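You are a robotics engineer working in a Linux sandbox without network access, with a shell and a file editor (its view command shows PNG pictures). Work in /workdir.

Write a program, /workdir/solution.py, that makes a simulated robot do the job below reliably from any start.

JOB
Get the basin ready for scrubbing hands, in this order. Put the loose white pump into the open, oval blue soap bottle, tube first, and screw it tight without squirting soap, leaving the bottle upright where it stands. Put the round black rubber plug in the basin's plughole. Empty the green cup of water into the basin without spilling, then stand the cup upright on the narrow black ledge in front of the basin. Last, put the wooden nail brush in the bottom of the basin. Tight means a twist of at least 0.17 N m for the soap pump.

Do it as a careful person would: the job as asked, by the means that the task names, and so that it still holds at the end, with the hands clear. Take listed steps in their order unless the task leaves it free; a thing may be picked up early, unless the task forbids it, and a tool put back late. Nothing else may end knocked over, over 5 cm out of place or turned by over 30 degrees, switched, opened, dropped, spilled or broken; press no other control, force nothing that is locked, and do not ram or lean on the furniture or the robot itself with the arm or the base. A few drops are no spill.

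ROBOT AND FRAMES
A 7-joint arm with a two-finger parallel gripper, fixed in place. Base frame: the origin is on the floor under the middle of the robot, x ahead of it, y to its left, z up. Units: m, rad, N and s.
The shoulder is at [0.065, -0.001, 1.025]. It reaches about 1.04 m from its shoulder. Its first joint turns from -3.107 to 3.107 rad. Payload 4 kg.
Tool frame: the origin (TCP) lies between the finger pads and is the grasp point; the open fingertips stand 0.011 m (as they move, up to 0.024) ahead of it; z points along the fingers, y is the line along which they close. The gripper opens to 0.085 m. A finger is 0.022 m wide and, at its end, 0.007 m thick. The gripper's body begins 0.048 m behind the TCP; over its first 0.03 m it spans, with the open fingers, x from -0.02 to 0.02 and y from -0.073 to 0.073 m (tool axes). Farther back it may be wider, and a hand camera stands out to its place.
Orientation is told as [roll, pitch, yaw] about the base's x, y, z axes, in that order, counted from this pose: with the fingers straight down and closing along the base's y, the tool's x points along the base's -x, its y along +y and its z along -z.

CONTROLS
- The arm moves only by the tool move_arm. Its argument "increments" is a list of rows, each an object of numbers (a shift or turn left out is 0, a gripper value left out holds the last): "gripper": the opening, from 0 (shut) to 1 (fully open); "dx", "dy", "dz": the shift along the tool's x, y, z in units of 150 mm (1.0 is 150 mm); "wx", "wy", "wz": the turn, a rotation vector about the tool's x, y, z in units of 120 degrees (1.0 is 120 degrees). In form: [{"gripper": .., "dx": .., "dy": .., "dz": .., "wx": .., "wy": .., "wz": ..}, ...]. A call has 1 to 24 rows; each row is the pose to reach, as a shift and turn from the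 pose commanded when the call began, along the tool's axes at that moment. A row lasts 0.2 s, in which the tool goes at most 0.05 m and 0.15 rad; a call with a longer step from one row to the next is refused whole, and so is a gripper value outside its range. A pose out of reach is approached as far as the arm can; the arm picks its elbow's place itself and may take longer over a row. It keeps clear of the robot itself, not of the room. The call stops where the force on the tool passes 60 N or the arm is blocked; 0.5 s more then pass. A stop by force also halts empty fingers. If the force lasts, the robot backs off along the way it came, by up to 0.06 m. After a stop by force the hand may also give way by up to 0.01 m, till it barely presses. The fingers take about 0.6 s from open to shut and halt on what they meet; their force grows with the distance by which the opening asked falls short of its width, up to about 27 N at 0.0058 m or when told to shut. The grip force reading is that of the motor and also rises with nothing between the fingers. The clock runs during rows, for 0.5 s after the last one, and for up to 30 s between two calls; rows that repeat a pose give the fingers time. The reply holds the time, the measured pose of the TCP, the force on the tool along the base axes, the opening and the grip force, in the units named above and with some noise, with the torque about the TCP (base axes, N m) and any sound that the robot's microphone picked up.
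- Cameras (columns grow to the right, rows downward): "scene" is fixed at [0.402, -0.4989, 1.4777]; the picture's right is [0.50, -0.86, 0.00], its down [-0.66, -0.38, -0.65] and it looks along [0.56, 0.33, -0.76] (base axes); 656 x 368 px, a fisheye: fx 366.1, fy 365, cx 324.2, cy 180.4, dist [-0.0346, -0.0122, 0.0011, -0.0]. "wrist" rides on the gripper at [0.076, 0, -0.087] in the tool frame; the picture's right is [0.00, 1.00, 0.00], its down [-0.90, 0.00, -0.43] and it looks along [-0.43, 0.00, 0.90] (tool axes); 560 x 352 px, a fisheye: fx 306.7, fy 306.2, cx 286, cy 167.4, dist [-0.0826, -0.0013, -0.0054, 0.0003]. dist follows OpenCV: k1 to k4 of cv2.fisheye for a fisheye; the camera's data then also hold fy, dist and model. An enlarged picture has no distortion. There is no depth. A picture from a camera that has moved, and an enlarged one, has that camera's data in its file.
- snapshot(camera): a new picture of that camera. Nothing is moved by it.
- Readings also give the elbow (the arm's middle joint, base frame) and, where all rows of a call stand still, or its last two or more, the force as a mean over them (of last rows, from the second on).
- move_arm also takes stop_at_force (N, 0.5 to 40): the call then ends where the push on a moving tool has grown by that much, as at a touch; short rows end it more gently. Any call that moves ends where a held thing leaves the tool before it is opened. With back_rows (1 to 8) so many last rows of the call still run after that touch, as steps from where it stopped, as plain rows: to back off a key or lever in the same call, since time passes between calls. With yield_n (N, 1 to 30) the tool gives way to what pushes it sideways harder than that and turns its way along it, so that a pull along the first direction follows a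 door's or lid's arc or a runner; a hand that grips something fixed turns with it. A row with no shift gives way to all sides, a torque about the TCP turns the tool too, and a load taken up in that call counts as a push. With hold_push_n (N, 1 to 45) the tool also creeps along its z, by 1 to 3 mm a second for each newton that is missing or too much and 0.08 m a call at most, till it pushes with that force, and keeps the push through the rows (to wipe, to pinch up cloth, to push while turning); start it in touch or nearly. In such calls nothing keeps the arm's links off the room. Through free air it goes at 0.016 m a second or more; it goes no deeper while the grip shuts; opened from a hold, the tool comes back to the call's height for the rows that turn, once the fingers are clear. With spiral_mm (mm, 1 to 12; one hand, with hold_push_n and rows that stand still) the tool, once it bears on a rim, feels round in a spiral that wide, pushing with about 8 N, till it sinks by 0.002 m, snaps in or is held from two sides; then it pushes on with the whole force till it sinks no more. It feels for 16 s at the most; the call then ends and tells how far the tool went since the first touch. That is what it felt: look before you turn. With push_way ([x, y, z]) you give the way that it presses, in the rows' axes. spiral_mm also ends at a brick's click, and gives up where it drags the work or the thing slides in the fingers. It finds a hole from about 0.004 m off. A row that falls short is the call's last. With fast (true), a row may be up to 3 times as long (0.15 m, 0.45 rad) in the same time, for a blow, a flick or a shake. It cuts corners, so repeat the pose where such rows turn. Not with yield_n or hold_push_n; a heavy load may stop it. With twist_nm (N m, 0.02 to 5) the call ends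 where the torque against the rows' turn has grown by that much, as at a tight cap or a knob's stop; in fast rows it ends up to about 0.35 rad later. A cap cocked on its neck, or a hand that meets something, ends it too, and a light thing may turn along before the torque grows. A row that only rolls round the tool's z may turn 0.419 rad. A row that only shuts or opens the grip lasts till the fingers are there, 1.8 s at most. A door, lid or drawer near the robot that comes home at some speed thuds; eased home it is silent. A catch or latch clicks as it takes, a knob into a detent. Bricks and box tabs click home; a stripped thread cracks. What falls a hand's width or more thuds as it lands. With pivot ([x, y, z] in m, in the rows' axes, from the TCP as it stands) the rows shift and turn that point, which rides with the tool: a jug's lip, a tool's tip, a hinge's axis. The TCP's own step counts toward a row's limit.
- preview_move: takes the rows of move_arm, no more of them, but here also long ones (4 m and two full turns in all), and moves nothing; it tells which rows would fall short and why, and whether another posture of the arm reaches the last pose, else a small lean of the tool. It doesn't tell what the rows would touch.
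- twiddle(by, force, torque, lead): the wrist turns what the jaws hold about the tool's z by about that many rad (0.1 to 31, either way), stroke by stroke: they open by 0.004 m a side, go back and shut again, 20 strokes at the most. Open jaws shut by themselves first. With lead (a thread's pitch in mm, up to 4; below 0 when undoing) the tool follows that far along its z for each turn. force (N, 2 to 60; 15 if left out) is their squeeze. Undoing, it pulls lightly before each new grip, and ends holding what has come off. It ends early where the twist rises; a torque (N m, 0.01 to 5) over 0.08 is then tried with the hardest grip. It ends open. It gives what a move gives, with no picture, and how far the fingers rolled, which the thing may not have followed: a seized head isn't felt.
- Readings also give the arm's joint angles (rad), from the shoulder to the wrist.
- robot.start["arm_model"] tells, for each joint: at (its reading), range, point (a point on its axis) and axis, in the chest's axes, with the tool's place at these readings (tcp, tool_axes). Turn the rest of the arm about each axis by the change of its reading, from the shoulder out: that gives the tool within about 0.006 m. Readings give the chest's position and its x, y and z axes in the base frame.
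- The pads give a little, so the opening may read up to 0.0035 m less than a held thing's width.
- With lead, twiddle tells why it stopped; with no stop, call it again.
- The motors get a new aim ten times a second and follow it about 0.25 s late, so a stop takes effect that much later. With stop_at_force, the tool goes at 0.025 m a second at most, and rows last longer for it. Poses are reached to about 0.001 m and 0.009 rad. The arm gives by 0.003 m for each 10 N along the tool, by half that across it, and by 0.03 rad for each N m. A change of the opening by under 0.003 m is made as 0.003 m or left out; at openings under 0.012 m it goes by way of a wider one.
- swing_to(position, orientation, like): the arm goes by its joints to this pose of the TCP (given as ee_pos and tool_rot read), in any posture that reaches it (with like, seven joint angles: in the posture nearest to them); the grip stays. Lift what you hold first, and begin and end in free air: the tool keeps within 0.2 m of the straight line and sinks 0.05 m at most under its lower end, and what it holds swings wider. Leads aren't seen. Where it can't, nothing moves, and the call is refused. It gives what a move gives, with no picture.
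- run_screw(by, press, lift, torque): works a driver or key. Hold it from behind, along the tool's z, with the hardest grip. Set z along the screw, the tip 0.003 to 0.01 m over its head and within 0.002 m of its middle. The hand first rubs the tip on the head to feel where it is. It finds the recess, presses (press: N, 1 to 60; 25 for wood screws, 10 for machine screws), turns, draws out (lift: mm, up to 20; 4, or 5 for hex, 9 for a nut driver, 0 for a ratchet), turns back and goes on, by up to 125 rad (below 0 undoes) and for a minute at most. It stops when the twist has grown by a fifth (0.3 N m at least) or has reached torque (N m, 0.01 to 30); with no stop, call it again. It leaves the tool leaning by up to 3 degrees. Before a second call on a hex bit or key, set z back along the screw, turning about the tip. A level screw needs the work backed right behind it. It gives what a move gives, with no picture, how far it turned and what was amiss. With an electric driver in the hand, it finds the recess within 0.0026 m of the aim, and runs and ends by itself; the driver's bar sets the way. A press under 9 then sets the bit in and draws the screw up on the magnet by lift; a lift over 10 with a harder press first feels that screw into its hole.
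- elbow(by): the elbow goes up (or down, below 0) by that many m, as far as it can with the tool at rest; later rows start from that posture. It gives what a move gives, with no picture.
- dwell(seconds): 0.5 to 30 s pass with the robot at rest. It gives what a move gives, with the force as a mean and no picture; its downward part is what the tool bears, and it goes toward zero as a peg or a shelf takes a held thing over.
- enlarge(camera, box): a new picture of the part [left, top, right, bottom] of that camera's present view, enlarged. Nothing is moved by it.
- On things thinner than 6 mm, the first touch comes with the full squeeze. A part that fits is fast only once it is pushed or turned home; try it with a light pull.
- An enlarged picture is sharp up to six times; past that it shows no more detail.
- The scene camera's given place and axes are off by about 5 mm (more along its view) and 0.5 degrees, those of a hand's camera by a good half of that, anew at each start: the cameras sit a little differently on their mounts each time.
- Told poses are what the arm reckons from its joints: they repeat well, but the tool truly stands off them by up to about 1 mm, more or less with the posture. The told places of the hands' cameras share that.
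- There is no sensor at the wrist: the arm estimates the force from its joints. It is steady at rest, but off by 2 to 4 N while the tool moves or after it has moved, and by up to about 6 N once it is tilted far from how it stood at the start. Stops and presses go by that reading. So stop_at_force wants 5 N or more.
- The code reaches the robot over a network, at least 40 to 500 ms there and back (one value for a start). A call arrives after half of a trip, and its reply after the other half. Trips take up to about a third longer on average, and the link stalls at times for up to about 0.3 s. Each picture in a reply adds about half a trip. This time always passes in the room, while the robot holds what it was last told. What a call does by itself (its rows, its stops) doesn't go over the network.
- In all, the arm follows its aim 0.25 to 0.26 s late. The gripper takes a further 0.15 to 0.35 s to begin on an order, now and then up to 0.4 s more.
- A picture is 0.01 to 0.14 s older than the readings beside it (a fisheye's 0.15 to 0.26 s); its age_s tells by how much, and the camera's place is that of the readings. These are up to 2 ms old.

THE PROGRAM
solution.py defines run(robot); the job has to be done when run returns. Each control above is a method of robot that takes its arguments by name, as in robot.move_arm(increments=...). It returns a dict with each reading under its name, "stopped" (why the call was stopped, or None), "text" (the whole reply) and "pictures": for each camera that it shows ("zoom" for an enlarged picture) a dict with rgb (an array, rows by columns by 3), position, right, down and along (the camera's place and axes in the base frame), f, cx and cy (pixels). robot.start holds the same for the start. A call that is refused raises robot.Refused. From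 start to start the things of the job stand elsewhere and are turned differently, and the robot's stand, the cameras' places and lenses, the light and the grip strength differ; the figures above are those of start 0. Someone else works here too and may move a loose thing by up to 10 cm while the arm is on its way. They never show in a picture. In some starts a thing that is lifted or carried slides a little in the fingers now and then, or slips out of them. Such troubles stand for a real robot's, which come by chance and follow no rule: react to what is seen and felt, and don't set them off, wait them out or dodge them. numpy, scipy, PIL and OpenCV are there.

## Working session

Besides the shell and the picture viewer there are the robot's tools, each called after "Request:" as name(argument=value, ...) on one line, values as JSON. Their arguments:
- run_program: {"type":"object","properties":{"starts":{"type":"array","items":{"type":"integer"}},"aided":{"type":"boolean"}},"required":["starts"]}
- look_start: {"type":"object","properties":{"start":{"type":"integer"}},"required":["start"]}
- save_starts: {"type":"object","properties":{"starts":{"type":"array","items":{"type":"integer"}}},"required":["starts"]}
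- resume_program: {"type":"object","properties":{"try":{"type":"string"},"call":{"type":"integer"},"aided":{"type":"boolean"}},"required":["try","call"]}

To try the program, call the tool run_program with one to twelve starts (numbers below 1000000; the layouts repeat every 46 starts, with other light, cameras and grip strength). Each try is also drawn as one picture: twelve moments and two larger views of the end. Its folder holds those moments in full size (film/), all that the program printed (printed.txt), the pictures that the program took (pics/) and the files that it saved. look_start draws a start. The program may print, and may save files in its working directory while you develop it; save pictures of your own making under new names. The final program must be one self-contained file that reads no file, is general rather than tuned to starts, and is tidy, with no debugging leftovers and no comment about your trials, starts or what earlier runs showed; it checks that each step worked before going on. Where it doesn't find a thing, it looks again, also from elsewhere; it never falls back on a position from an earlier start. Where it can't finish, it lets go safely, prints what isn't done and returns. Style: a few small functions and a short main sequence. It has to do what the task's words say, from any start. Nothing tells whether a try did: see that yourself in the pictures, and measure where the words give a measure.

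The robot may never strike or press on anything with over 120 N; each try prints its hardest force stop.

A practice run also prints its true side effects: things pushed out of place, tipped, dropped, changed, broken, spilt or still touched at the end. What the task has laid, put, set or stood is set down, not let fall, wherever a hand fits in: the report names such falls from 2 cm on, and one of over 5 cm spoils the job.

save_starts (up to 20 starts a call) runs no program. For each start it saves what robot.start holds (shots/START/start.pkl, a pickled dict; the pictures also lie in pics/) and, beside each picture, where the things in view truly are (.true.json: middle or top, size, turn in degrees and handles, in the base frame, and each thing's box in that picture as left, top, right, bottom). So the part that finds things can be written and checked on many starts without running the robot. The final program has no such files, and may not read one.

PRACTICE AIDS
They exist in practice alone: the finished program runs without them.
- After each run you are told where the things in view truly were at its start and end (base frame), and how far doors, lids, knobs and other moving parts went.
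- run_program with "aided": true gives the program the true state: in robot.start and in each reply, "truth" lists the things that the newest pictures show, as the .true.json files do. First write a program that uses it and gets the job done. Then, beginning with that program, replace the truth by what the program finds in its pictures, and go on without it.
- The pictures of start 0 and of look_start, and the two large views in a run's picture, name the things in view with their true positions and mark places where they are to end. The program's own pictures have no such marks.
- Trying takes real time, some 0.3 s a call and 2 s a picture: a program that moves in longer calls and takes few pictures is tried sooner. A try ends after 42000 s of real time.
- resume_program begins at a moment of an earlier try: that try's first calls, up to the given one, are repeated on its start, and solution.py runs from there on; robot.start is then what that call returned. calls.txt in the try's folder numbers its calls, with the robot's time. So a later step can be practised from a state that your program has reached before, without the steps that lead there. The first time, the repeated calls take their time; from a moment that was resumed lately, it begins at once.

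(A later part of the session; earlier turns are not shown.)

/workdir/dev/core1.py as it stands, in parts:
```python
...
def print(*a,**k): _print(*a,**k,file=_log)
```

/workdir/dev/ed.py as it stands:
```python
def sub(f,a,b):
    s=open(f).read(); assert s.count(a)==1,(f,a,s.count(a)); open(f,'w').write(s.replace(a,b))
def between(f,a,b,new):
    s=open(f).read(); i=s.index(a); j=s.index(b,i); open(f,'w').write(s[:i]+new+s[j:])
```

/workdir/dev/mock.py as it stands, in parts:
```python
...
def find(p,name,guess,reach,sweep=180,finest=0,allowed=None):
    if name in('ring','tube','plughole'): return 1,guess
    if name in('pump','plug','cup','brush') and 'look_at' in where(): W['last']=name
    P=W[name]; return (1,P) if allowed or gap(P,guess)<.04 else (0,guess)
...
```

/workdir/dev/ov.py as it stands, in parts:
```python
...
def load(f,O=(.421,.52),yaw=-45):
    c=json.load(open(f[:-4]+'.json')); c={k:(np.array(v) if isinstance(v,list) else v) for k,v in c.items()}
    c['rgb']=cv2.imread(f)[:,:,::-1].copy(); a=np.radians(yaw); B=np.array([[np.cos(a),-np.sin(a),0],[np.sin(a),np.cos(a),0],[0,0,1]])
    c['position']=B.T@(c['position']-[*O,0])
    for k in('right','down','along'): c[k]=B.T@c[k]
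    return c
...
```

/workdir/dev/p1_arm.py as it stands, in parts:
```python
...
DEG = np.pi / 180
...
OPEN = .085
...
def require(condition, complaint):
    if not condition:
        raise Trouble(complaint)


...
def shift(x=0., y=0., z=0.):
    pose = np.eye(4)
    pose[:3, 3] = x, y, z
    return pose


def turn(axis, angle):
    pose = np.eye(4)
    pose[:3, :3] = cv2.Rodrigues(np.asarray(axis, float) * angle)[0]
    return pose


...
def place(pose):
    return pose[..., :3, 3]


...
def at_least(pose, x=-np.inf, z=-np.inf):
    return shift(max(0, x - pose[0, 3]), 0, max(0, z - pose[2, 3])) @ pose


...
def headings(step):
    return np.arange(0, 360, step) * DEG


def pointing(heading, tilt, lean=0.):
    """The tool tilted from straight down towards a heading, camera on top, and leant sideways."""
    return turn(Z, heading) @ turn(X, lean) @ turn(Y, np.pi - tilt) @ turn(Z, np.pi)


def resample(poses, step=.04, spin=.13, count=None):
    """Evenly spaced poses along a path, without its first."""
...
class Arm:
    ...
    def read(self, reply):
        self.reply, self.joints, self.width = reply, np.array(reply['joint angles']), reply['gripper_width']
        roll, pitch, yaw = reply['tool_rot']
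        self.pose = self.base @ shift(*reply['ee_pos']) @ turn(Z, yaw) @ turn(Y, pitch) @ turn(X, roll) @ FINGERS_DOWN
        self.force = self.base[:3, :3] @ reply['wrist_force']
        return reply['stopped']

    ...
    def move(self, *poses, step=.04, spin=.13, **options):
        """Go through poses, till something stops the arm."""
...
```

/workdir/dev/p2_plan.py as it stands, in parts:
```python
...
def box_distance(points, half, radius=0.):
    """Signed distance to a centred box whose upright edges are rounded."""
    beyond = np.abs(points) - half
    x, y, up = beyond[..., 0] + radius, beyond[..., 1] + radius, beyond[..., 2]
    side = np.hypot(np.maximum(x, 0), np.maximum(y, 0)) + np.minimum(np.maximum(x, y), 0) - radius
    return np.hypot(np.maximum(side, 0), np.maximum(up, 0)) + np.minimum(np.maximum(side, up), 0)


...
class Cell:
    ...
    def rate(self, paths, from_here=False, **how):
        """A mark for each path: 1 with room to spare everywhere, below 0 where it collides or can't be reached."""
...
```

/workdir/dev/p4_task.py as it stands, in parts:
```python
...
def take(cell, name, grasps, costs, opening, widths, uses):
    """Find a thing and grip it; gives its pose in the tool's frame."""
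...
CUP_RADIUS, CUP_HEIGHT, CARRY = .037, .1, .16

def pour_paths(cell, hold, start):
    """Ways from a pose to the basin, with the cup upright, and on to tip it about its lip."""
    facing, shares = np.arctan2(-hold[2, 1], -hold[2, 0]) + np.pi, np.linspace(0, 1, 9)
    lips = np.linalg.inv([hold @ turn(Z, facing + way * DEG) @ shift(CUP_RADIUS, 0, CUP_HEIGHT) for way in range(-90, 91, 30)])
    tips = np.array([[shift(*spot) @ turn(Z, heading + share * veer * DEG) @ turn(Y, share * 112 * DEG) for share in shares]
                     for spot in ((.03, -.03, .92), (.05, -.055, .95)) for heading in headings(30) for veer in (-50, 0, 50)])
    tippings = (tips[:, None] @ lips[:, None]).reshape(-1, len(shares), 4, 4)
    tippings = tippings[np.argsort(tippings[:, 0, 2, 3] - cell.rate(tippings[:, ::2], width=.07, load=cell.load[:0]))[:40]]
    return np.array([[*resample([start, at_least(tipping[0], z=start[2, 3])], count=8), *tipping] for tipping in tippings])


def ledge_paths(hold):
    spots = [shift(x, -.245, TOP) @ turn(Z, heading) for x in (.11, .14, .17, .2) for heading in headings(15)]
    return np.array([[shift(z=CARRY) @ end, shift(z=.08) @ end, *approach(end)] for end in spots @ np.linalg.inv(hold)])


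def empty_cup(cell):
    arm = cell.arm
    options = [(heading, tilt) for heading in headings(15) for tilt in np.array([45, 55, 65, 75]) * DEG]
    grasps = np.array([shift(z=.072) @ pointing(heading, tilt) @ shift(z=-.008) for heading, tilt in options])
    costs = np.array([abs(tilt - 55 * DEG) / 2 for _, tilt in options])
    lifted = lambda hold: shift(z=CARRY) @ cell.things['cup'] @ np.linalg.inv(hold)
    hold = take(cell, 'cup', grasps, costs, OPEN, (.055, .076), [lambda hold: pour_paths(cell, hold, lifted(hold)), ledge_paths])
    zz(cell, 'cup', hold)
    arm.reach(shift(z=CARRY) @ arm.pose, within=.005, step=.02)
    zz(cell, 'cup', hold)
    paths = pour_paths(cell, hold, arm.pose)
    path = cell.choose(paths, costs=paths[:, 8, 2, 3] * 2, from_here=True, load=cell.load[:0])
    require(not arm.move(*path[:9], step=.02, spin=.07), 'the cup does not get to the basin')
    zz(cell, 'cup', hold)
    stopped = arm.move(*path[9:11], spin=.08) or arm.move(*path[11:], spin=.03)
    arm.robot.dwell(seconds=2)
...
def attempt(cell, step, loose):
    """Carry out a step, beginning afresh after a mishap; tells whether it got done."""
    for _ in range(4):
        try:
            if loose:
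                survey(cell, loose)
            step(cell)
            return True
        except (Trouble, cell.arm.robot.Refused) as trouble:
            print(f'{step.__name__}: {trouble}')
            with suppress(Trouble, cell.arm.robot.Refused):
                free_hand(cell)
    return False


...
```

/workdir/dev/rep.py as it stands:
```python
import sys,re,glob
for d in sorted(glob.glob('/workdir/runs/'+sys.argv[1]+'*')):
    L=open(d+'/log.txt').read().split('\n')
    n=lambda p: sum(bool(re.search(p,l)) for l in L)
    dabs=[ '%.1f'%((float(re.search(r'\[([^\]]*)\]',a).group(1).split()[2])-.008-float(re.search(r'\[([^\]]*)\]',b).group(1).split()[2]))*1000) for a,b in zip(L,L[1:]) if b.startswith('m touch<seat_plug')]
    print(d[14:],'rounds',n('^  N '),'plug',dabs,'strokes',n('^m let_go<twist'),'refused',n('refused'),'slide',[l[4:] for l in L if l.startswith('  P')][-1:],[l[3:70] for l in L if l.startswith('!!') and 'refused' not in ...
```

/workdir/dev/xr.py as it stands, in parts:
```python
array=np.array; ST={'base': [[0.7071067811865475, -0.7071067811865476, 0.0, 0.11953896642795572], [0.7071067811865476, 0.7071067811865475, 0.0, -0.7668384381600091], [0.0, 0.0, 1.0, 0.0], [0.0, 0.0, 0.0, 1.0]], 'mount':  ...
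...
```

```bash
cd /workdir/dev && cat > fin.sh <<'EOF'
#!/bin/bash
cd /workdir/dev; cat p1_arm.py p2_plan.py p3_cam.py p4_task.py | grep -vE '^\s*(zz|zz_slide|zz_neck|log)\(' > ../solution.py
cd ..; python3 -c "import solution"; wc -l solution.py; awk 'length>120{print FILENAME": "FNR": "length": "$0}' solution.py; rm -rf __pycache__
EOF
chmod +x fin.sh; ./fin.sh; python3 -m pyflakes ../solution.py 2>&1 | head; python3 - <<'EOF'
import ast,re
s=open('/workdir/solution.py').read(); t=ast.parse(s)
names=[n.name for n in ast.walk(t) if isinstance(n,(ast.FunctionDef,ast.ClassDef))]+[x.id for n in t.body if isinstance(n,ast.Assign) for tg in n.targets for x in ast.walk(tg) if isinstance(x,ast.Name)]
print([n for n in names if len(re.findall(r'\b'+n+r'\b',s))<2])
print(sorted([(n.end_lineno-n.lineno+1,n.name) for n in ast.walk(t) if isinstance(n,ast.FunctionDef)])[-12:], len(names))
EOF
```

```text
1177 solution.py
solution.py: 156: 121:         """The joint angles along paths that begin near some: the arm makes each step by the least turn of its joints."""
solution.py: 302: 124:             distances.append(box_distance(points - place(self.arm.base @ shift(*middle)), (radius, radius, height), radius))
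solution.py: 550: 122:     cameras = np.array([shift(*point) @ pointing(way, tilt * DEG + slant) @ shift(z=-distance - more) @ turn(Z, np.pi / 2)
solution.py: 659: 128:             arm.move(shift(*(place(arm.pose) - arm.pivots[1]) * [-.2, -.2, 0]) @ arm.pose @ turn(Z, 60 * DEG), stop_at_force=12)
solution.py: 669: 125:         fits = [find(picture, 'plughole', shift(z=rise) @ pose, .003, finest=.0002) for rise in np.linspace(-.011, .011, 23)]
solution.py: 944: 124:     require(not arm.move(shift(z=.04) @ seat, shift(z=.008) @ seat, step=.015, stop_at_force=10), 'the tube does not go in')
solution.py: 1047: 127:     lips = np.linalg.inv([hold @ turn(Z, facing + way * DEG) @ shift(CUP_RADIUS, 0, CUP_HEIGHT) for way in range(-90, 91, 30)])
solution.py: 1048: 124:     tips = np.array([[shift(*spot) @ turn(Z, heading + share * veer * DEG) @ turn(Y, share * 112 * DEG) for share in shares]
solution.py: 1049: 125:                      for spot in ((.03, -.03, .92), (.05, -.055, .95)) for heading in headings(30) for veer in (-50, 0, 50)])
solution.py: 1051: 123:     tippings = tippings[np.argsort(tippings[:, 0, 2, 3] - cell.rate(tippings[:, ::2], width=.07, load=cell.load[:0]))[:40]]
solution.py: 1052: 123:     return np.array([[*resample([start, at_least(tipping[0], z=start[2, 3])], count=8), *tipping] for tipping in tippings])
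solution.py: 1066: 129:     hold = take(cell, 'cup', grasps, costs, OPEN, (.055, .076), [lambda hold: pour_paths(cell, hold, lifted(hold)), ledge_paths])
solution.py: 1133: 121:     """Put the brush in the basin; if it has toppled, first roll it over an edge at a time till it is on its bristles."""
python3.13: No module named pyflakes
['run']
[(16, 'find'), (16, 'find_washstand'), (16, 'put_plug'), (16, 'slide'), (17, 'draw_out'), (17, 'move_brush'), (17, 'tighten_pump'), (20, 'take'), (21, 'detour'), (22, 'insert_pump'), (24, 'twist_head'), (26, 'empty_cup')] 149
```

```bash
cd /workdir/dev && cat > e.py <<'EOF'
from ed import *
sub('p1_arm.py','''"""The joint angles along paths that begin near some: the arm makes each step by the least turn of its joints."""''',
 '''"""The joint angles along paths, from given ones on: the arm makes each step by the least turn of its joints."""''')
sub('p2_plan.py',"""            distances.append(box_distance(points - place(self.arm.base @ shift(*middle)), (radius, radius, height), radius))
""","""            local = points - place(self.arm.base @ shift(*middle))
            distances.append(box_distance(local, (radius, radius, height), radius))
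""")
f='p3_cam.py'
sub(f,"""    cameras = np.array([shift(*point) @ pointing(way, tilt * DEG + slant) @ shift(z=-distance - more) @ turn(Z, np.pi / 2)
                        for more, way, slant in options])
""","""    cameras = np.array([shift(*point) @ pointing(way, tilt * DEG + slant) @ shift(z=-distance - more)
                        for more, way, slant in options]) @ turn(Z, 90 * DEG)
""")
sub(f,"""            arm.move(shift(*(place(arm.pose) - arm.pivots[1]) * [-.2, -.2, 0]) @ arm.pose @ turn(Z, 60 * DEG), stop_at_force=12)
""","""            inwards = shift(*(arm.pivots[1] - place(arm.pose))[:2] / 5)
            arm.move(inwards @ arm.pose @ turn(Z, 60 * DEG), stop_at_force=12)
""")
sub(f,"""        fits = [find(picture, 'plughole', shift(z=rise) @ pose, .003, finest=.0002) for rise in np.linspace(-.011, .011, 23)]
""","""        fits = [find(picture, 'plughole', shift(z=rise / 1000) @ pose, .003, finest=.0002) for rise in range(-11, 12)]
""")
f='p4_task.py'
sub(f,"""    require(not arm.move(shift(z=.04) @ seat, shift(z=.008) @ seat, step=.015, stop_at_force=10), 'the tube does not go in')
""","""    stopped = arm.move(shift(z=.04) @ seat, shift(z=.008) @ seat, step=.015, stop_at_force=10)
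    require(not stopped, 'the tube does not go into the bottle')
""")
between(f,"def pour_paths(cell, hold, start):","def ledge_paths(hold):",'''def pour_paths(cell, hold, start):
    """Ways from a pose to the basin, with the cup upright, and on to tip it about its lip."""
    facing, shares = np.arctan2(hold[2, 1], hold[2, 0]), np.linspace(0, 1, 9)
    lips = [hold @ turn(Z, facing + way * DEG) @ shift(CUP_RADIUS, 0, CUP_HEIGHT) for way in range(-90, 91, 30)]
    options = product([(.03, -.03, .92), (.05, -.055, .95)], headings(30), (-50 * DEG, 0, 50 * DEG))
    tips = np.array([[shift(*spot) @ turn(Z, heading + share * veer) @ turn(Y, share * 112 * DEG) for share in shares]
                     for spot, heading, veer in options])
    tippings = (tips[:, None] @ np.linalg.inv(lips)[:, None]).reshape(-1, len(shares), 4, 4)
    marks = cell.rate(tippings[:, ::2], width=.07, load=cell.load[:0]) - tippings[:, 0, 2, 3]
    return np.array([[*resample([start, at_least(tipping[0], z=start[2, 3])], count=8), *tipping]
                     for tipping in tippings[np.argsort(-marks)[:40]]])


''')
sub(f,"""    lifted = lambda hold: shift(z=CARRY) @ cell.things['cup'] @ np.linalg.inv(hold)
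    hold = take(cell, 'cup', grasps, costs, OPEN, (.055, .076), [lambda hold: pour_paths(cell, hold, lifted(hold)), ledge_paths])
""","""    uses = [lambda hold: pour_paths(cell, hold, shift(z=CARRY) @ cell.things['cup'] @ np.linalg.inv(hold)), ledge_paths]
    hold = take(cell, 'cup', grasps, costs, OPEN, (.055, .076), uses)
""")
sub(f,'''"""Put the brush in the basin; if it has toppled, first roll it over an edge at a time till it is on its bristles."""''',
'''"""Put the brush in the basin; if it has toppled, first roll it back onto its bristles, an edge at a time."""''')
sub(f,"""        except (Trouble, cell.arm.robot.Refused) as trouble:
            print(f'{step.__name__}: {trouble}')
            with suppress(Trouble, cell.arm.robot.Refused):
""","""        except Exception as trouble:  # whatever went wrong, the hand has to let go safely
            print(f'{step.__name__}: {trouble}')
            with suppress(Trouble, cell.arm.robot.Refused):
""")
EOF
python3 e.py; grep -n "def ledge_paths" p4_task.py; ./fin.sh; ./b.sh; timeout 500 python3 mock.py 4 'range(0,46,6)' '[0]'
```

```text
384:def ledge_paths(hold):
1182 solution.py
0 of 8 time 61
```

Request:
run_program(starts=[500,501,502,503,504,505,506,507,508,509,510,511], aided=true)

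```text
start 500: the program ran to its end; ended at 541 s after 278 calls; force stops 0; side effects: none; picture: runs/078_start500/film.png
truly, at the start (base frame, m): blue soap bottle middle [0.289, 0.37, 0.805], turned -51.0 degrees; rubber basin plug middle [0.481, 0.234, 0.763], turned -17.0 degrees; plughole top [0.454, 0.55, 0.772], turned -45.0 degrees; plastic cup middle [0.422, 0.091, 0.794], turned -55.0 degrees; white basin middle [0.457, 0.556, 0.808], turned -45.0 degrees; nail brush middle [0.202, 0.521, 0.761], turned -61.0 degrees; basin top [0.457, 0.556, 0.78], turned -45.0 degrees; soap pump middle [0.335, 0.356, 0.758], turned 26.0 degrees; soap pump head middle [0.364, 0.278, 0.755], slid to -0.0 (shut 0.0, open 0.011)
truly, at the end (base frame, m): blue soap bottle middle [0.282, 0.371, 0.805], turned -59.0 degrees; rubber basin plug middle [0.454, 0.55, 0.791], turned -79.0 degrees; plughole top [0.454, 0.55, 0.772], turned -45.0 degrees; plastic cup middle [0.381, 0.285, 0.794], turned -54.0 degrees; white basin middle [0.457, 0.556, 0.808], turned -45.0 degrees; nail brush middle [0.482, 0.485, 0.799], turned -162.0 degrees; basin top [0.457, 0.556, 0.78], turned -45.0 degrees; soap pump head middle [0.278, 0.363, 0.895], slid to -0.0 (shut 0.0, open 0.011); soap pump middle [0.282, 0.371, 0.813], turned -27.0 degrees; tap knob middle [0.532, 0.626, 1.034], turned to 0.0 degrees (shut 0.0, open 90.0)
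truly, parts that move: soap pump head slides from 0 (shut) to 11 (open) mm: -0 at the start, -0 to 0.7 on the way, -0 at the end; tap knob turns from 0 (shut) to 90 (open) degrees: 0 at the start, 0 to 0 on the way, 0 at the end; spare pump head slides from 0 (shut) to 11 (open) mm: -0 at the start, -0 to -0 on the way, -0 at the end

start 501: the program ran to its end; ended at 938 s after 514 calls; force stops 0; side effects: nail brush tipped; nail brush on the floor; nail brush was dropped, not set down; nail brush was let fall 19 cm into its place; picture: runs/078_start501/film.png
truly, at the start (base frame, m): blue soap bottle middle [0.254, 0.405, 0.805], turned -51.0 degrees; rubber basin plug middle [0.431, 0.29, 0.763], turned -73.0 degrees; plughole top [0.419, 0.585, 0.772], turned -45.0 degrees; plastic cup middle [0.534, -0.057, 0.794], turned -149.0 degrees; white basin middle [0.421, 0.591, 0.808], turned -45.0 degrees; nail brush middle [0.144, 0.58, 0.761], turned -70.0 degrees; basin top [0.421, 0.591, 0.78], turned -45.0 degrees
truly, at the end (base frame, m): blue soap bottle middle [0.248, 0.412, 0.805], turned -57.0 degrees; rubber basin plug middle [0.419, 0.585, 0.791], turned -79.0 degrees; plughole top [0.419, 0.585, 0.772], turned -45.0 degrees; plastic cup middle [0.364, 0.299, 0.794], turned 80.0 degrees; white basin middle [0.421, 0.591, 0.808], turned -45.0 degrees; nail brush middle [-0.001, 0.418, 0.018], turned 73.0 degrees; basin top [0.421, 0.591, 0.78], turned -45.0 degrees; tap knob middle [0.497, 0.661, 1.034], turned to 0.0 degrees (shut 0.0, open 90.0); soap pump head middle [0.244, 0.404, 0.895], slid to -0.0 (shut 0.0, open 0.011); soap pump middle [0.248, 0.412, 0.813], turned -26.0 degrees
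truly, parts that move: soap pump head slides from 0 (shut) to 11 (open) mm: -0 at the start, -0 to 0.7 on the way, -0 at the end; tap knob turns from 0 (shut) to 90 (open) degrees: 0 at the start, 0 to 0 on the way, 0 at the end; spare pump head slides from 0 (shut) to 11 (open) mm: -0 at the start, -0 to -0 on the way, -0 at the end
put_brush: what was gripped is not lifted
put_brush: the brush is nowhere to be seen
put_brush: the brush is nowhere to be seen
put_brush: the brush is nowhere to be seen
Not done: put the brush in the basin

start 502: the program ran to its end; ended at 559 s after 297 calls; force stops 0; side effects: none; picture: runs/078_start502/film.png
truly, at the start (base frame, m): blue soap bottle middle [0.254, 0.405, 0.805], turned -51.0 degrees; rubber basin plug middle [0.435, 0.252, 0.763], turned -111.0 degrees; plughole top [0.419, 0.585, 0.772], turned -45.0 degrees; plastic cup middle [0.612, 0.091, 0.794], turned 162.0 degrees; white basin middle [0.421, 0.591, 0.808], turned -45.0 degrees; basin ledge top [0.249, 0.419, 0.744], turned -45.0 degrees; nail brush middle [0.191, 0.507, 0.761], turned -102.0 degrees; basin top [0.421, 0.591, 0.78], turned -45.0 degrees; spare pump head middle [0.688, -0.021, 0.895], slid to -0.0 (shut 0.0, open 0.011); spare pump middle [0.693, -0.014, 0.813], turned -37.0 degrees; clear spare bottle middle [0.693, -0.014, 0.805], turned -37.0 degrees; soap pump head middle [0.328, 0.314, 0.755], slid to -0.0 (shut 0.0, open 0.011)
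truly, at the end (base frame, m): blue soap bottle middle [0.267, 0.398, 0.805], turned -53.0 degrees; rubber basin plug middle [0.419, 0.585, 0.791], turned -75.0 degrees; plughole top [0.419, 0.585, 0.772], turned -45.0 degrees; plastic cup middle [0.397, 0.273, 0.794], turned -33.0 degrees; white basin middle [0.421, 0.591, 0.808], turned -45.0 degrees; basin ledge top [0.249, 0.419, 0.744], turned -45.0 degrees; nail brush middle [0.446, 0.527, 0.798], turned -163.0 degrees; basin top [0.421, 0.591, 0.78], turned -45.0 degrees; soap pump head middle [0.264, 0.39, 0.895], slid to -0.0 (shut 0.0, open 0.011); soap pump middle [0.267, 0.398, 0.813], turned -21.0 degrees
truly, parts that move: spare pump head slides from 0 (shut) to 11 (open) mm: -0 at the start, -0 to -0 on the way, -0 at the end; soap pump head slides from 0 (shut) to 11 (open) mm: -0 at the start, -0 to 0.7 on the way, -0 at the end; tap knob turns from 0 (shut) to 90 (open) degrees: 0 at the start, 0 to 0 on the way, 0 at the end

start 503: the program ran to its end; ended at 573 s after 288 calls; force stops 0; side effects: none; picture: runs/078_start503/film.png
truly, at the start (base frame, m): blue soap bottle middle [0.254, 0.335, 0.805], turned -51.0 degrees; rubber basin plug middle [0.403, 0.167, 0.763], turned -134.0 degrees; plughole top [0.419, 0.514, 0.772], turned -45.0 degrees; plastic cup middle [0.434, -0.085, 0.794], turned 138.0 degrees; white basin middle [0.421, 0.521, 0.808], turned -45.0 degrees; basin ledge top [0.249, 0.348, 0.744], turned -45.0 degrees; nail brush middle [0.108, 0.458, 0.761], turned 31.0 degrees; basin top [0.421, 0.521, 0.78], turned -45.0 degrees; spare pump head middle [0.688, -0.092, 0.895], slid to -0.0 (shut 0.0, open 0.011); spare pump middle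 [0.693, -0.085, 0.813], turned -37.0 degrees; soap pump head middle [0.328, 0.243, 0.755], slid to -0.0 (shut 0.0, open 0.011); soap pump middle [0.299, 0.32, 0.758], turned 26.0 degrees
truly, at the end (base frame, m): blue soap bottle middle [0.26, 0.337, 0.805], turned -54.0 degrees; rubber basin plug middle [0.419, 0.514, 0.791], turned -90.0 degrees; plughole top [0.419, 0.514, 0.772], turned -45.0 degrees; plastic cup middle [0.39, 0.208, 0.794], turned 33.0 degrees; white basin middle [0.421, 0.521, 0.808], turned -45.0 degrees; nail brush middle [0.447, 0.449, 0.799], turned -161.0 degrees; basin top [0.421, 0.521, 0.78], turned -45.0 degrees; soap pump head middle [0.257, 0.329, 0.895], slid to -0.0 (shut 0.0, open 0.011); soap pump middle [0.26, 0.337, 0.813], turned -23.0 degrees; tap knob middle [0.497, 0.591, 1.034], turned to 0.0 degrees (shut 0.0, open 90.0)
truly, parts that move: spare pump head slides from 0 (shut) to 11 (open) mm: -0 at the start, -0 to -0 on the way, -0 at the end; soap pump head slides from 0 (shut) to 11 (open) mm: -0 at the start, -0 to 0.6 on the way, -0 at the end; tap knob turns from 0 (shut) to 90 (open) degrees: 0 at the start, 0 to 0 on the way, 0 at the end

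start 504: the program ran to its end; ended at 506 s after 294 calls; force stops 0; side effects: none; picture: runs/078_start504/film.png
truly, at the start (base frame, m): blue soap bottle middle [0.36, 0.441, 0.805], turned -51.0 degrees; rubber basin plug middle [0.479, 0.34, 0.763], turned -46.0 degrees; plughole top [0.525, 0.62, 0.772], turned -45.0 degrees; plastic cup middle [0.643, 0.063, 0.794], turned 88.0 degrees; white basin middle [0.527, 0.627, 0.808], turned -45.0 degrees; nail brush middle [0.235, 0.644, 0.761], turned 163.0 degrees; basin top [0.527, 0.627, 0.78], turned -45.0 degrees; soap pump head middle [0.434, 0.349, 0.755], slid to -0.0 (shut 0.0, open 0.011); soap pump middle [0.405, 0.427, 0.758], turned 26.0 degrees
truly, at the end (base frame, m): blue soap bottle middle [0.36, 0.436, 0.805], turned -49.0 degrees; rubber basin plug middle [0.525, 0.62, 0.791], turned -100.0 degrees; plughole top [0.525, 0.62, 0.772], turned -45.0 degrees; plastic cup middle [0.497, 0.31, 0.794], turned 132.0 degrees; white basin middle [0.527, 0.627, 0.808], turned -45.0 degrees; nail brush middle [0.532, 0.58, 0.797], turned 172.0 degrees; basin top [0.527, 0.627, 0.78], turned -45.0 degrees; soap pump head middle [0.356, 0.444, 0.895], slid to -0.0 (shut 0.0, open 0.011); soap pump middle [0.36, 0.436, 0.813], turned -158.0 degrees; tap knob middle [0.603, 0.697, 1.034], turned to 0.0 degrees (shut 0.0, open 90.0)
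truly, parts that move: soap pump head slides from 0 (shut) to 11 (open) mm: -0 at the start, -0 to 0.7 on the way, -0 at the end; tap knob turns from 0 (shut) to 90 (open) degrees: 0 at the start, 0 to 0 on the way, 0 at the end; spare pump head slides from 0 (shut) to 11 (open) mm: -0 at the start, -0 to -0 on the way, -0 at the end; top vanity unit drawer slides from 0 (shut) to 415 (open) mm: 0 at the start, 0 to 0 on the way, 0 at the end

start 505: the program ran to its end; ended at 696 s after 359 calls; force stops 0; side effects: none; picture: runs/078_start505/film.png
truly, at the start (base frame, m): blue soap bottle middle [0.325, 0.334, 0.805], turned -51.0 degrees; rubber basin plug middle [0.492, 0.242, 0.763], turned -137.0 degrees; plughole top [0.49, 0.514, 0.772], turned -45.0 degrees; plastic cup middle [0.6, -0.094, 0.794], turned -95.0 degrees; white basin middle [0.492, 0.52, 0.808], turned -45.0 degrees; basin ledge top [0.32, 0.348, 0.744], turned -45.0 degrees; nail brush middle [0.272, 0.457, 0.761], turned -69.0 degrees; basin top [0.492, 0.52, 0.78], turned -45.0 degrees; spare pump head middle [0.759, -0.092, 0.895], slid to -0.0 (shut 0.0, open 0.011); spare pump middle [0.764, -0.085, 0.813], turned -37.0 degrees
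truly, at the end (base frame, m): blue soap bottle middle [0.331, 0.336, 0.805], turned -56.0 degrees; rubber basin plug middle [0.49, 0.514, 0.791], turned -79.0 degrees; plughole top [0.49, 0.514, 0.772], turned -45.0 degrees; plastic cup middle [0.46, 0.209, 0.794], turned 105.0 degrees; white basin middle [0.492, 0.52, 0.808], turned -45.0 degrees; basin ledge top [0.32, 0.348, 0.744], turned -45.0 degrees; nail brush middle [0.523, 0.448, 0.799], turned -161.0 degrees; basin top [0.492, 0.52, 0.78], turned -45.0 degrees; soap pump head middle [0.327, 0.328, 0.895], slid to -0.0 (shut 0.0, open 0.011); soap pump middle [0.331, 0.336, 0.813], turned -25.0 degrees; tap knob middle [0.568, 0.59, 1.034], turned to 0.0 degrees (shut 0.0, open 90.0)
truly, parts that move: spare pump head slides from 0 (shut) to 11 (open) mm: -0 at the start, -0 to -0 on the way, -0 at the end; tap knob turns from 0 (shut) to 90 (open) degrees: 0 at the start, 0 to 0 on the way, 0 at the end; soap pump head slides from 0 (shut) to 11 (open) mm: -0 at the start, -0 to 0.7 on the way, -0 at the end; top vanity unit drawer slides from 0 (shut) to 415 (open) mm: 0 at the start, 0 to 0 on the way, 0 at the end
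put_plug: what was gripped is not lifted
put_brush: what was gripped is not lifted

start 506: the program ran to its end; ended at 501 s after 287 calls; force stops 0; side effects: none; picture: runs/078_start506/film.png
truly, at the start (base frame, m): blue soap bottle middle [0.36, 0.37, 0.805], turned -51.0 degrees; rubber basin plug middle [0.551, 0.247, 0.763], turned 133.0 degrees; plughole top [0.525, 0.55, 0.772], turned -45.0 degrees; plastic cup middle [0.523, 0.014, 0.794], turned -149.0 degrees; white basin middle [0.527, 0.556, 0.808], turned -45.0 degrees; basin ledge top [0.355, 0.383, 0.744], turned -45.0 degrees; nail brush middle [0.218, 0.567, 0.761], turned 16.0 degrees; basin top [0.527, 0.556, 0.78], turned -45.0 degrees; soap pump middle [0.405, 0.356, 0.758], turned 26.0 degrees; soap pump head middle [0.434, 0.278, 0.755], slid to -0.0 (shut 0.0, open 0.011); tap knob middle [0.603, 0.626, 1.034], turned to 0.0 degrees (shut 0.0, open 90.0)
truly, at the end (base frame, m): blue soap bottle middle [0.357, 0.373, 0.805], turned -42.0 degrees; rubber basin plug middle [0.525, 0.55, 0.791], turned 101.0 degrees; plughole top [0.525, 0.55, 0.772], turned -45.0 degrees; plastic cup middle [0.477, 0.261, 0.794], turned -133.0 degrees; white basin middle [0.527, 0.556, 0.808], turned -45.0 degrees; basin ledge top [0.355, 0.383, 0.744], turned -45.0 degrees; nail brush middle [0.54, 0.51, 0.797], turned -11.0 degrees; basin top [0.527, 0.556, 0.78], turned -45.0 degrees; soap pump head middle [0.354, 0.381, 0.895], slid to -0.0 (shut 0.0, open 0.011); soap pump middle [0.357, 0.373, 0.813], turned -163.0 degrees; tap knob middle [0.603, 0.626, 1.034], turned to 0.0 degrees (shut 0.0, open 90.0)
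truly, parts that move: soap pump head slides from 0 (shut) to 11 (open) mm: -0 at the start, -0 to 0.6 on the way, -0 at the end; tap knob turns from 0 (shut) to 90 (open) degrees: 0 at the start, 0 to 0 on the way, 0 at the end; spare pump head slides from 0 (shut) to 11 (open) mm: -0 at the start, -0 to -0 on the way, -0 at the end

start 507: the program ran to its end; ended at 577 s after 281 calls; force stops 0; side effects: none; picture: runs/078_start507/film.png
truly, at the start (base frame, m): blue soap bottle middle [0.254, 0.335, 0.805], turned -51.0 degrees; rubber basin plug middle [0.39, 0.234, 0.763], turned -177.0 degrees; plughole top [0.419, 0.514, 0.772], turned -45.0 degrees; plastic cup middle [0.598, -0.011, 0.794], turned 35.0 degrees; white basin middle [0.421, 0.521, 0.808], turned -45.0 degrees; nail brush middle [0.153, 0.439, 0.761], turned -49.0 degrees; basin top [0.421, 0.521, 0.78], turned -45.0 degrees
truly, at the end (base frame, m): blue soap bottle middle [0.257, 0.333, 0.805], turned -53.0 degrees; rubber basin plug middle [0.419, 0.514, 0.791], turned 166.0 degrees; plughole top [0.419, 0.514, 0.772], turned -45.0 degrees; plastic cup middle [0.393, 0.205, 0.794], turned -99.0 degrees; white basin middle [0.421, 0.521, 0.808], turned -45.0 degrees; nail brush middle [0.47, 0.466, 0.798], turned -135.0 degrees; basin top [0.421, 0.521, 0.78], turned -45.0 degrees; soap pump head middle [0.251, 0.327, 0.895], slid to -0.0 (shut 0.0, open 0.011); soap pump middle [0.257, 0.333, 0.813], turned -51.0 degrees; tap knob middle [0.497, 0.591, 1.034], turned to 0.0 degrees (shut 0.0, open 90.0)
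truly, parts that move: soap pump head slides from 0 (shut) to 11 (open) mm: -0 at the start, -0 to 0.6 on the way, -0 at the end; tap knob turns from 0 (shut) to 90 (open) degrees: 0 at the start, 0 to 0 on the way, 0 at the end; spare pump head slides from 0 (shut) to 11 (open) mm: -0 at the start, -0 to -0 on the way, -0 at the end; lotion pump head slides from 0 (shut) to 11 (open) mm: -0 at the start, -0 to -0 on the way, -0 at the end

start 508: the program ran to its end; ended at 554 s after 305 calls; force stops 0; side effects: none; picture: runs/078_start508/film.png
truly, at the start (base frame, m): blue soap bottle middle [0.37, -0.289, 0.805], turned -141.0 degrees; rubber basin plug middle [0.296, -0.461, 0.763], turned 56.0 degrees; plughole top [0.55, -0.455, 0.772], turned -135.0 degrees; plastic cup middle [0.002, -0.36, 0.794], turned -120.0 degrees; white basin middle [0.556, -0.457, 0.808], turned -135.0 degrees; nail brush middle [0.541, -0.179, 0.761], turned 97.0 degrees; basin top [0.556, -0.457, 0.78], turned -135.0 degrees; soap pump head middle [0.278, -0.364, 0.755], slid to -0.0 (shut 0.0, open 0.011); soap pump middle [0.356, -0.335, 0.758], turned -64.0 degrees
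truly, at the end (base frame, m): blue soap bottle middle [0.37, -0.284, 0.805], turned -144.0 degrees; rubber basin plug middle [0.549, -0.455, 0.791], turned 11.0 degrees; plughole top [0.55, -0.455, 0.772], turned -135.0 degrees; plastic cup middle [0.241, -0.423, 0.794], turned -121.0 degrees; white basin middle [0.556, -0.457, 0.808], turned -135.0 degrees; nail brush middle [0.556, -0.402, 0.798], turned 6.0 degrees; basin top [0.556, -0.457, 0.78], turned -135.0 degrees; soap pump head middle [0.378, -0.283, 0.895], slid to -0.0 (shut 0.0, open 0.011); soap pump middle [0.37, -0.284, 0.813], turned 96.0 degrees; tap knob middle [0.626, -0.532, 1.034], turned to 0.0 degrees (shut 0.0, open 90.0)
truly, parts that move: soap pump head slides from 0 (shut) to 11 (open) mm: -0 at the start, -0 to 0.7 on the way, -0 at the end; tap knob turns from 0 (shut) to 90 (open) degrees: 0 at the start, 0 to 0 on the way, 0 at the end; spare pump head slides from 0 (shut) to 11 (open) mm: -0 at the start, -0 to -0 on the way, -0 at the end

start 509: the program ran to its end; ended at 615 s after 326 calls; force stops 0; side effects: none; picture: runs/078_start509/film.png
truly, at the start (base frame, m): blue soap bottle middle [0.36, 0.37, 0.805], turned -51.0 degrees; rubber basin plug middle [0.478, 0.219, 0.763], turned -129.0 degrees; plughole top [0.525, 0.55, 0.772], turned -45.0 degrees; plastic cup middle [0.655, 0.06, 0.794], turned 67.0 degrees; white basin middle [0.527, 0.556, 0.808], turned -45.0 degrees; nail brush middle [0.238, 0.452, 0.761], turned 116.0 degrees; basin top [0.527, 0.556, 0.78], turned -45.0 degrees
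truly, at the end (base frame, m): blue soap bottle middle [0.36, 0.368, 0.805], turned -50.0 degrees; rubber basin plug middle [0.525, 0.55, 0.791], turned 91.0 degrees; plughole top [0.525, 0.55, 0.772], turned -45.0 degrees; plastic cup middle [0.475, 0.262, 0.794], turned 108.0 degrees; white basin middle [0.527, 0.556, 0.808], turned -45.0 degrees; nail brush middle [0.459, 0.588, 0.799], turned 62.0 degrees; basin top [0.527, 0.556, 0.78], turned -45.0 degrees; soap pump head middle [0.358, 0.377, 0.895], slid to -0.0 (shut 0.0, open 0.011); soap pump middle [0.36, 0.368, 0.813], turned -169.0 degrees; tap knob middle [0.603, 0.626, 1.034], turned to 0.0 degrees (shut 0.0, open 90.0)
truly, parts that move: tap knob turns from 0 (shut) to 90 (open) degrees: 0 at the start, 0 to 0 on the way, 0 at the end; soap pump head slides from 0 (shut) to 11 (open) mm: -0 at the start, -0 to 0.7 on the way, -0 at the end; spare pump head slides from 0 (shut) to 11 (open) mm: -0 at the start, -0 to -0 on the way, -0 at the end
insert_pump: the pump has slid too far in the fingers

start 510: the program ran to its end; ended at 624 s after 329 calls; force stops 0; side effects: none; picture: runs/078_start510/film.png
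truly, at the start (base frame, m): blue soap bottle middle [0.325, 0.405, 0.805], turned -51.0 degrees; rubber basin plug middle [0.497, 0.276, 0.763], turned 145.0 degrees; plughole top [0.49, 0.585, 0.772], turned -45.0 degrees; plastic cup middle [0.608, 0.328, 0.794], turned -93.0 degrees; white basin middle [0.492, 0.591, 0.808], turned -45.0 degrees; basin ledge top [0.32, 0.419, 0.744], turned -45.0 degrees; nail brush middle [0.239, 0.482, 0.761], turned -160.0 degrees; basin top [0.492, 0.591, 0.78], turned -45.0 degrees; soap pump head middle [0.399, 0.314, 0.755], slid to -0.0 (shut 0.0, open 0.011); soap pump middle [0.37, 0.391, 0.758], turned 26.0 degrees
truly, at the end (base frame, m): blue soap bottle middle [0.329, 0.406, 0.805], turned -51.0 degrees; rubber basin plug middle [0.49, 0.585, 0.791], turned 100.0 degrees; plughole top [0.49, 0.585, 0.772], turned -45.0 degrees; plastic cup middle [0.46, 0.276, 0.794], turned -94.0 degrees; white basin middle [0.492, 0.591, 0.808], turned -45.0 degrees; nail brush middle [0.462, 0.64, 0.798], turned -162.0 degrees; basin top [0.492, 0.591, 0.78], turned -45.0 degrees; soap pump head middle [0.327, 0.414, 0.895], slid to -0.0 (shut 0.0, open 0.011); soap pump middle [0.329, 0.406, 0.813], turned -169.0 degrees; tap knob middle [0.568, 0.661, 1.034], turned to 0.0 degrees (shut 0.0, open 90.0)
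truly, parts that move: soap pump head slides from 0 (shut) to 11 (open) mm: -0 at the start, -0 to 0.8 on the way, -0 at the end; tap knob turns from 0 (shut) to 90 (open) degrees: 0 at the start, 0 to 0 on the way, 0 at the end; spare pump head slides from 0 (shut) to 11 (open) mm: -0 at the start, -0 to -0 on the way, -0 at the end

start 511: the program ran to its end; ended at 638 s after 309 calls; force stops 0; side effects: none; picture: runs/078_start511/film.png
truly, at the start (base frame, m): blue soap bottle middle [0.325, 0.334, 0.805], turned -51.0 degrees; rubber basin plug middle [0.453, 0.209, 0.763], turned 6.0 degrees; plughole top [0.49, 0.514, 0.772], turned -45.0 degrees; plastic cup middle [0.638, 0.048, 0.794], turned -146.0 degrees; white basin middle [0.492, 0.52, 0.808], turned -45.0 degrees; basin ledge top [0.32, 0.348, 0.744], turned -45.0 degrees; nail brush middle [0.223, 0.421, 0.761], turned 151.0 degrees; basin top [0.492, 0.52, 0.78], turned -45.0 degrees; soap pump head middle [0.399, 0.243, 0.755], slid to -0.0 (shut 0.0, open 0.011); soap pump middle [0.37, 0.32, 0.758], turned 26.0 degrees
truly, at the end (base frame, m): blue soap bottle middle [0.323, 0.327, 0.805], turned -58.0 degrees; rubber basin plug middle [0.49, 0.514, 0.791], turned -80.0 degrees; plughole top [0.49, 0.514, 0.772], turned -45.0 degrees; plastic cup middle [0.458, 0.205, 0.794], turned 4.0 degrees; white basin middle [0.492, 0.52, 0.808], turned -45.0 degrees; nail brush middle [0.435, 0.546, 0.798], turned 74.0 degrees; basin top [0.492, 0.52, 0.78], turned -45.0 degrees; soap pump head middle [0.32, 0.319, 0.895], slid to -0.0 (shut 0.0, open 0.011); soap pump middle [0.323, 0.327, 0.813], turned -26.0 degrees; tap knob middle [0.568, 0.59, 1.034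], turned to 0.0 degrees (shut 0.0, open 90.0)
truly, parts that move: soap pump head slides from 0 (shut) to 11 (open) mm: -0 at the start, -0 to 0.7 on the way, -0 at the end; tap knob turns from 0 (shut) to 90 (open) degrees: 0 at the start, 0 to 0 on the way, 0 at the end; spare pump head slides from 0 (shut) to 11 (open) mm: -0 at the start, -0 to -0 on the way, -0 at the end
```

```bash
cd /workdir/dev && python3 rep.py 078
```

```text
078_start500 rounds 2 plug ['3.4'] strokes 6 refused 0 slide ['[-6.8  0.   0. ] -0.4 0.71'] []
078_start501 rounds 4 plug ['4.2'] strokes 6 refused 1 slide ['[0.  0.  0.4] -0.4 0.74'] ['what was gripped is not lifted lift<move_brush<put_brush']
078_start502 rounds 3 plug ['0.7', '3.7'] strokes 6 refused 1 slide ['[0.  0.  0.4] -0.8 0.79'] []
078_start503 rounds 2 plug ['2.9'] strokes 6 refused 1 slide ['[0.  0.  0.4] -0.4 0.74'] []
078_start504 rounds 3 plug ['3.9'] strokes 6 refused 0 slide ['[0. 0. 0.] 0.0 0.76'] []
078_start505 rounds 1 plug ['1.6', '1.5', '3.9'] strokes 6 refused 1 slide ['[-1.6 -2.  -2. ] 0.4 0.79'] ['what was gripped is not lifted lift<put_plug', 'what was gripped is not lifted lift<move_brush<put_brush']
078_start506 rounds 3 plug ['5.2'] strokes 6 refused 0 slide ['[0.  0.  0.4] -0.8 0.79'] []
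078_start507 rounds 1 plug ['3.9'] strokes 6 refused 2 slide ['[0. 0. 0.] 0.0 0.50'] []
078_start508 rounds 1 plug ['-0.6', '-1.5', '0.3', '0.0', '-1.3', '2.6'] strokes 6 refused 1 slide ['[0.  0.  0.4] -0.4 0.68'] []
078_start509 rounds 2 plug ['3.5'] strokes 6 refused 1 slide ['[-0.8  0.   0.4] 6.4 0.79'] ['the pump has slid too far in the fingers slide<insert_pump']
078_start510 rounds 6 plug ['1.6', '1.3', '2.0', '0.3', '-0.6', '2.7'] strokes 6 refused 0 slide ['[0.  0.  0.4] -0.4 0.72'] []
078_start511 rounds 2 plug ['1.6', '-0.2', '1.4', '0.7', '-0.5', '3.8'] strokes 7 refused 1 slide ['[0.  0.  0.4] -0.4 0.68'] []
```

```bash
cd /workdir && sed -n '/===== put_brush/,$p' runs/078_start501/log.txt | head -30 | sed 's/the commanded.*//' | cut -c1-200; sed -n '/===== insert_pump/,/===== tighten/p' runs/078_start509/log.txt | grep -E "^  [HPSN]|!!" | cut -c1-160
```

```text
===== put_brush [-0.8469 -0.1559 -1.6634]
m reach<travel<go_over<surve 496.1 [ 0.1691 -0.271   1.0832] q [ 0.9  0.   0.2  1.8 -0.   1.1  0. ] F [-0. -0.  0.] w 0.0851 0.1 
m grip<go_over<survey 497.7 [ 0.1691 -0.2709  1.0828] q [ 0.9  0.   0.2  1.8 -0.   1.1  0. ] F [-0. -1.  0.] w 0.0 25.4 
  f survey brush 0.90 [-0.1928 -0.2017] -24 off 359.5 err [-5.8  1. ] 1  z 0.761 tilt 0 @None 0.7s
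m swing<travel<go_over<look_ 501.2 [-0.0802 -0.2283  0.97  ] q [ 1.1  0.3 -0.2  1.9  0.1  0.5 -0.1] F [ 1. -1. -1.] w 0.0 24.5 
m reach<travel<go_over<look_ 502.7 [-0.177  -0.2288  0.8763] q [ 1.5  0.5 -0.   1.9  0.2  0.3 -0.4] F [ 1.  0. -1.] w 0.0 24.8 
m grip<go_over<look_at<locat 504.4 [-0.1775 -0.2289  0.8769] q [ 1.5  0.5 -0.   1.9  0.2  0.3 -0.4] F [ 0. -1. -2.] w 0.0851 0.0 
  f look_at<locate<put_brush brush 0.83 [-0.1859 -0.203 ] -25 off 7.1 err [ 1.1 -0.3] 0  z 0.761 tilt 0 @None 0.4s
m reach<travel<go_over<look_ 506.5 [-0.0799 -0.23    0.9706] q [ 1.1  0.3 -0.2  1.9  0.1  0.5 -0.1] F [ 0. -2.  0.] w 0.0851 0.1 
m swing<travel<go_over<look_ 507.4 [-0.08   -0.2295  0.9701] q [ 1.1  0.3 -0.2  1.9  0.1  0.5 -0.1] F [-0. -2.  0.] w 0.0851 0.0 
m reach<travel<go_over<look_ 509.0 [-0.1701 -0.2302  0.8766] q [ 1.5  0.5 -0.   1.9  0.3  0.3 -0.4] F [ 1.  1. -1.] w 0.0851 0.1 
m grip<go_over<look_at<locat 509.8 [-0.17   -0.23    0.8766] q [ 1.5  0.5 -0.   1.9  0.3  0.3 -0.4] F [ 1. -0. -1.] w 0.0851 0.1 
  f look_at<locate<take<move_b brush 0.83 [-0.1861 -0.2029] -26 off 0.3 err [ 0.9 -0.2] -1  z 0.761 tilt 0 @None 0.4s
m reach<travel<take<move_bru 513.0 [ 0.0195 -0.2311  1.0407] q [ 0.7  0.1 -0.3  1.9 -0.1  0.7  0.3] F [-0. -0.  0.] w 0.0851 0.1 
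m swing<travel<take<move_bru 521.0 [ 0.0199 -0.2434  1.0398] q [ 1.   0.  -0.3  2.1  0.6  0.6  2.8] F [0. 1. 1.] w 0.0851 0.1 
m reach<travel<take<move_bru 523.0 [-0.1825 -0.2434  0.8909] q [ 1.5  0.6 -0.3  1.9  1.2  0.7  2.4] F [ 1.  1. -0.] w 0.0851 0.0 
m swing<travel<take<move_bru 524.5 [-0.182  -0.2434  0.8909] q [ 1.7  0.6 -0.   1.9  1.1  0.6  2.5] F [-0. -0.  2.] w 0.0851 0.0 
m grip<take<move_brush<put_b 525.7 [-0.1818 -0.2434  0.891 ] q [ 1.7  0.6 -0.   1.9  1.1  0.6  2.5] F [-0.  0.  2.] w 0.0524 0.1 
  f still_there<close_in<take< brush 0.82 [-0.1875 -0.1989] -26 off 4.3 err [-0.5  3.8] -1  z 0.761 tilt 0 @None 0.1s
m close_in<take<move_brush<p 528.9 [-0.1815 -0.2437  0.8306] q [1.8 0.7 0.  1.9 1.3 0.5 2.2] F [ 1. -1. -1.] w 0.0524 0.0 
  f still_there<close_in<take< brush 0.76 [-0.1871 -0.198 ] -26 off 5.0 err [-0.1  4.7] -1  z 0.761 tilt 0 @None 0.1s
m close_in<take<move_brush<p 531.0 [-0.1824 -0.2267  0.8065] q [1.8 0.7 0.1 1.9 1.4 0.4 2.1] F [-1. -1.  0.] w 0.0524 0.1 
  f still_there<close_in<take< brush 0.74 [-0.1875 -0.1989] -26 off 4.3 err [-0.5  3.8] -1  z 0.761 tilt 0 @None 0.1s
m close_in<take<move_brush<p 533.1 [-0.1823 -0.2079  0.7816] q [1.7 0.8 0.1 1.9 1.4 0.4 2.1] F [ 0. -1. -0.] w 0.0524 0.1 
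m grip<close_in<take<move_br 534.8 [-0.1819 -0.2082  0.783 ] q [1.7 0.8 0.1 1.9 1.4 0.4 2.1] F [ 0. -1.  3.] w 0.0396 30.7 
  H brush in tool [-1.7 -3.9  3. ] world [-0.2  5.2 -0. ] tilt 1 expected 0 @ None None
m lift<move_brush<put_brush 537.2 [-0.1811 -0.2439  0.927 ] q [ 1.6  0.5 -0.1  1.8  1.   0.7  2.6] F [ 2. -0. -2.] w 0.0 22.3 ['stopped in row 9: the held thing left the tool; 
!! what was gripped is not lifted lift<move_brush<put_brush
m press<free_hand 538.4 [-0.1811 -0.2436  0.9232] q [ 1.6  0.5 -0.1  1.9  1.   0.7  2.6] F [ 0.  0. -1.] w 0.0 22.6 ['heard: thud, thud']
m grip<free_hand 539.2 [-0.1812 -0.2437  0.9235] q [ 1.6  0.5 -0.1  1.9  1.   0.7  2.6] F [-0.  0. -1.] w 0.0 22.5 
  H pump in tool [-0.  -0.6  0.6] world [-0.5 -0.4 -0.5] tilt 90 expected 90 @ None None
!! refused swing_to it found no way there; nothing moved {'position': array([0.359, 0.359, 1.009]), 'orientation': array([ 0.001, -0.873, -0.083]), 'like': arra
  H pump in tool [ 6.4  0.3 -8. ] world [-8.  -6.4  0.2] tilt 5 expected 0 @ None None
  P [-1.6 -1.2 -0.8] -4.0 0.50
!! the pump has slid too far in the fingers slide<insert_pump
  H pump in tool [0.9 1.2 1.4] world [-1.1  1.6 -0.5] tilt 90 expected 90 @ None None
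  H pump in tool [ 4.2  1.  -1.6] world [-3.6 -1.8 -2.2] tilt 2 expected 0 @ None None
  P [-0.8  0.   0.4] 6.4 0.79
  S bend 3.8 [ 0.3269  0.     -3.6642] tilt -1.5
  H pump in tool [0.5 0.6 2.4] world [ 0.9  1.5 -1.9] tilt 1 expected 0 @ None None
  H pump in tool [0.7 1.2 2.6] world [ 0.5  1.9 -2.2] tilt 1 expected 0 @ None None
  N [0 0 0 0 0 1 6 5 6 5 6 6 3 4 4 5] 0.57 true z [0.361, 0.37, 0.826] 1
  N [0 0 0 0 0 0 0 0 0 0 6 6 2 4 4 4] 0.03 true z [0.362, 0.37, 0.817] 0
```

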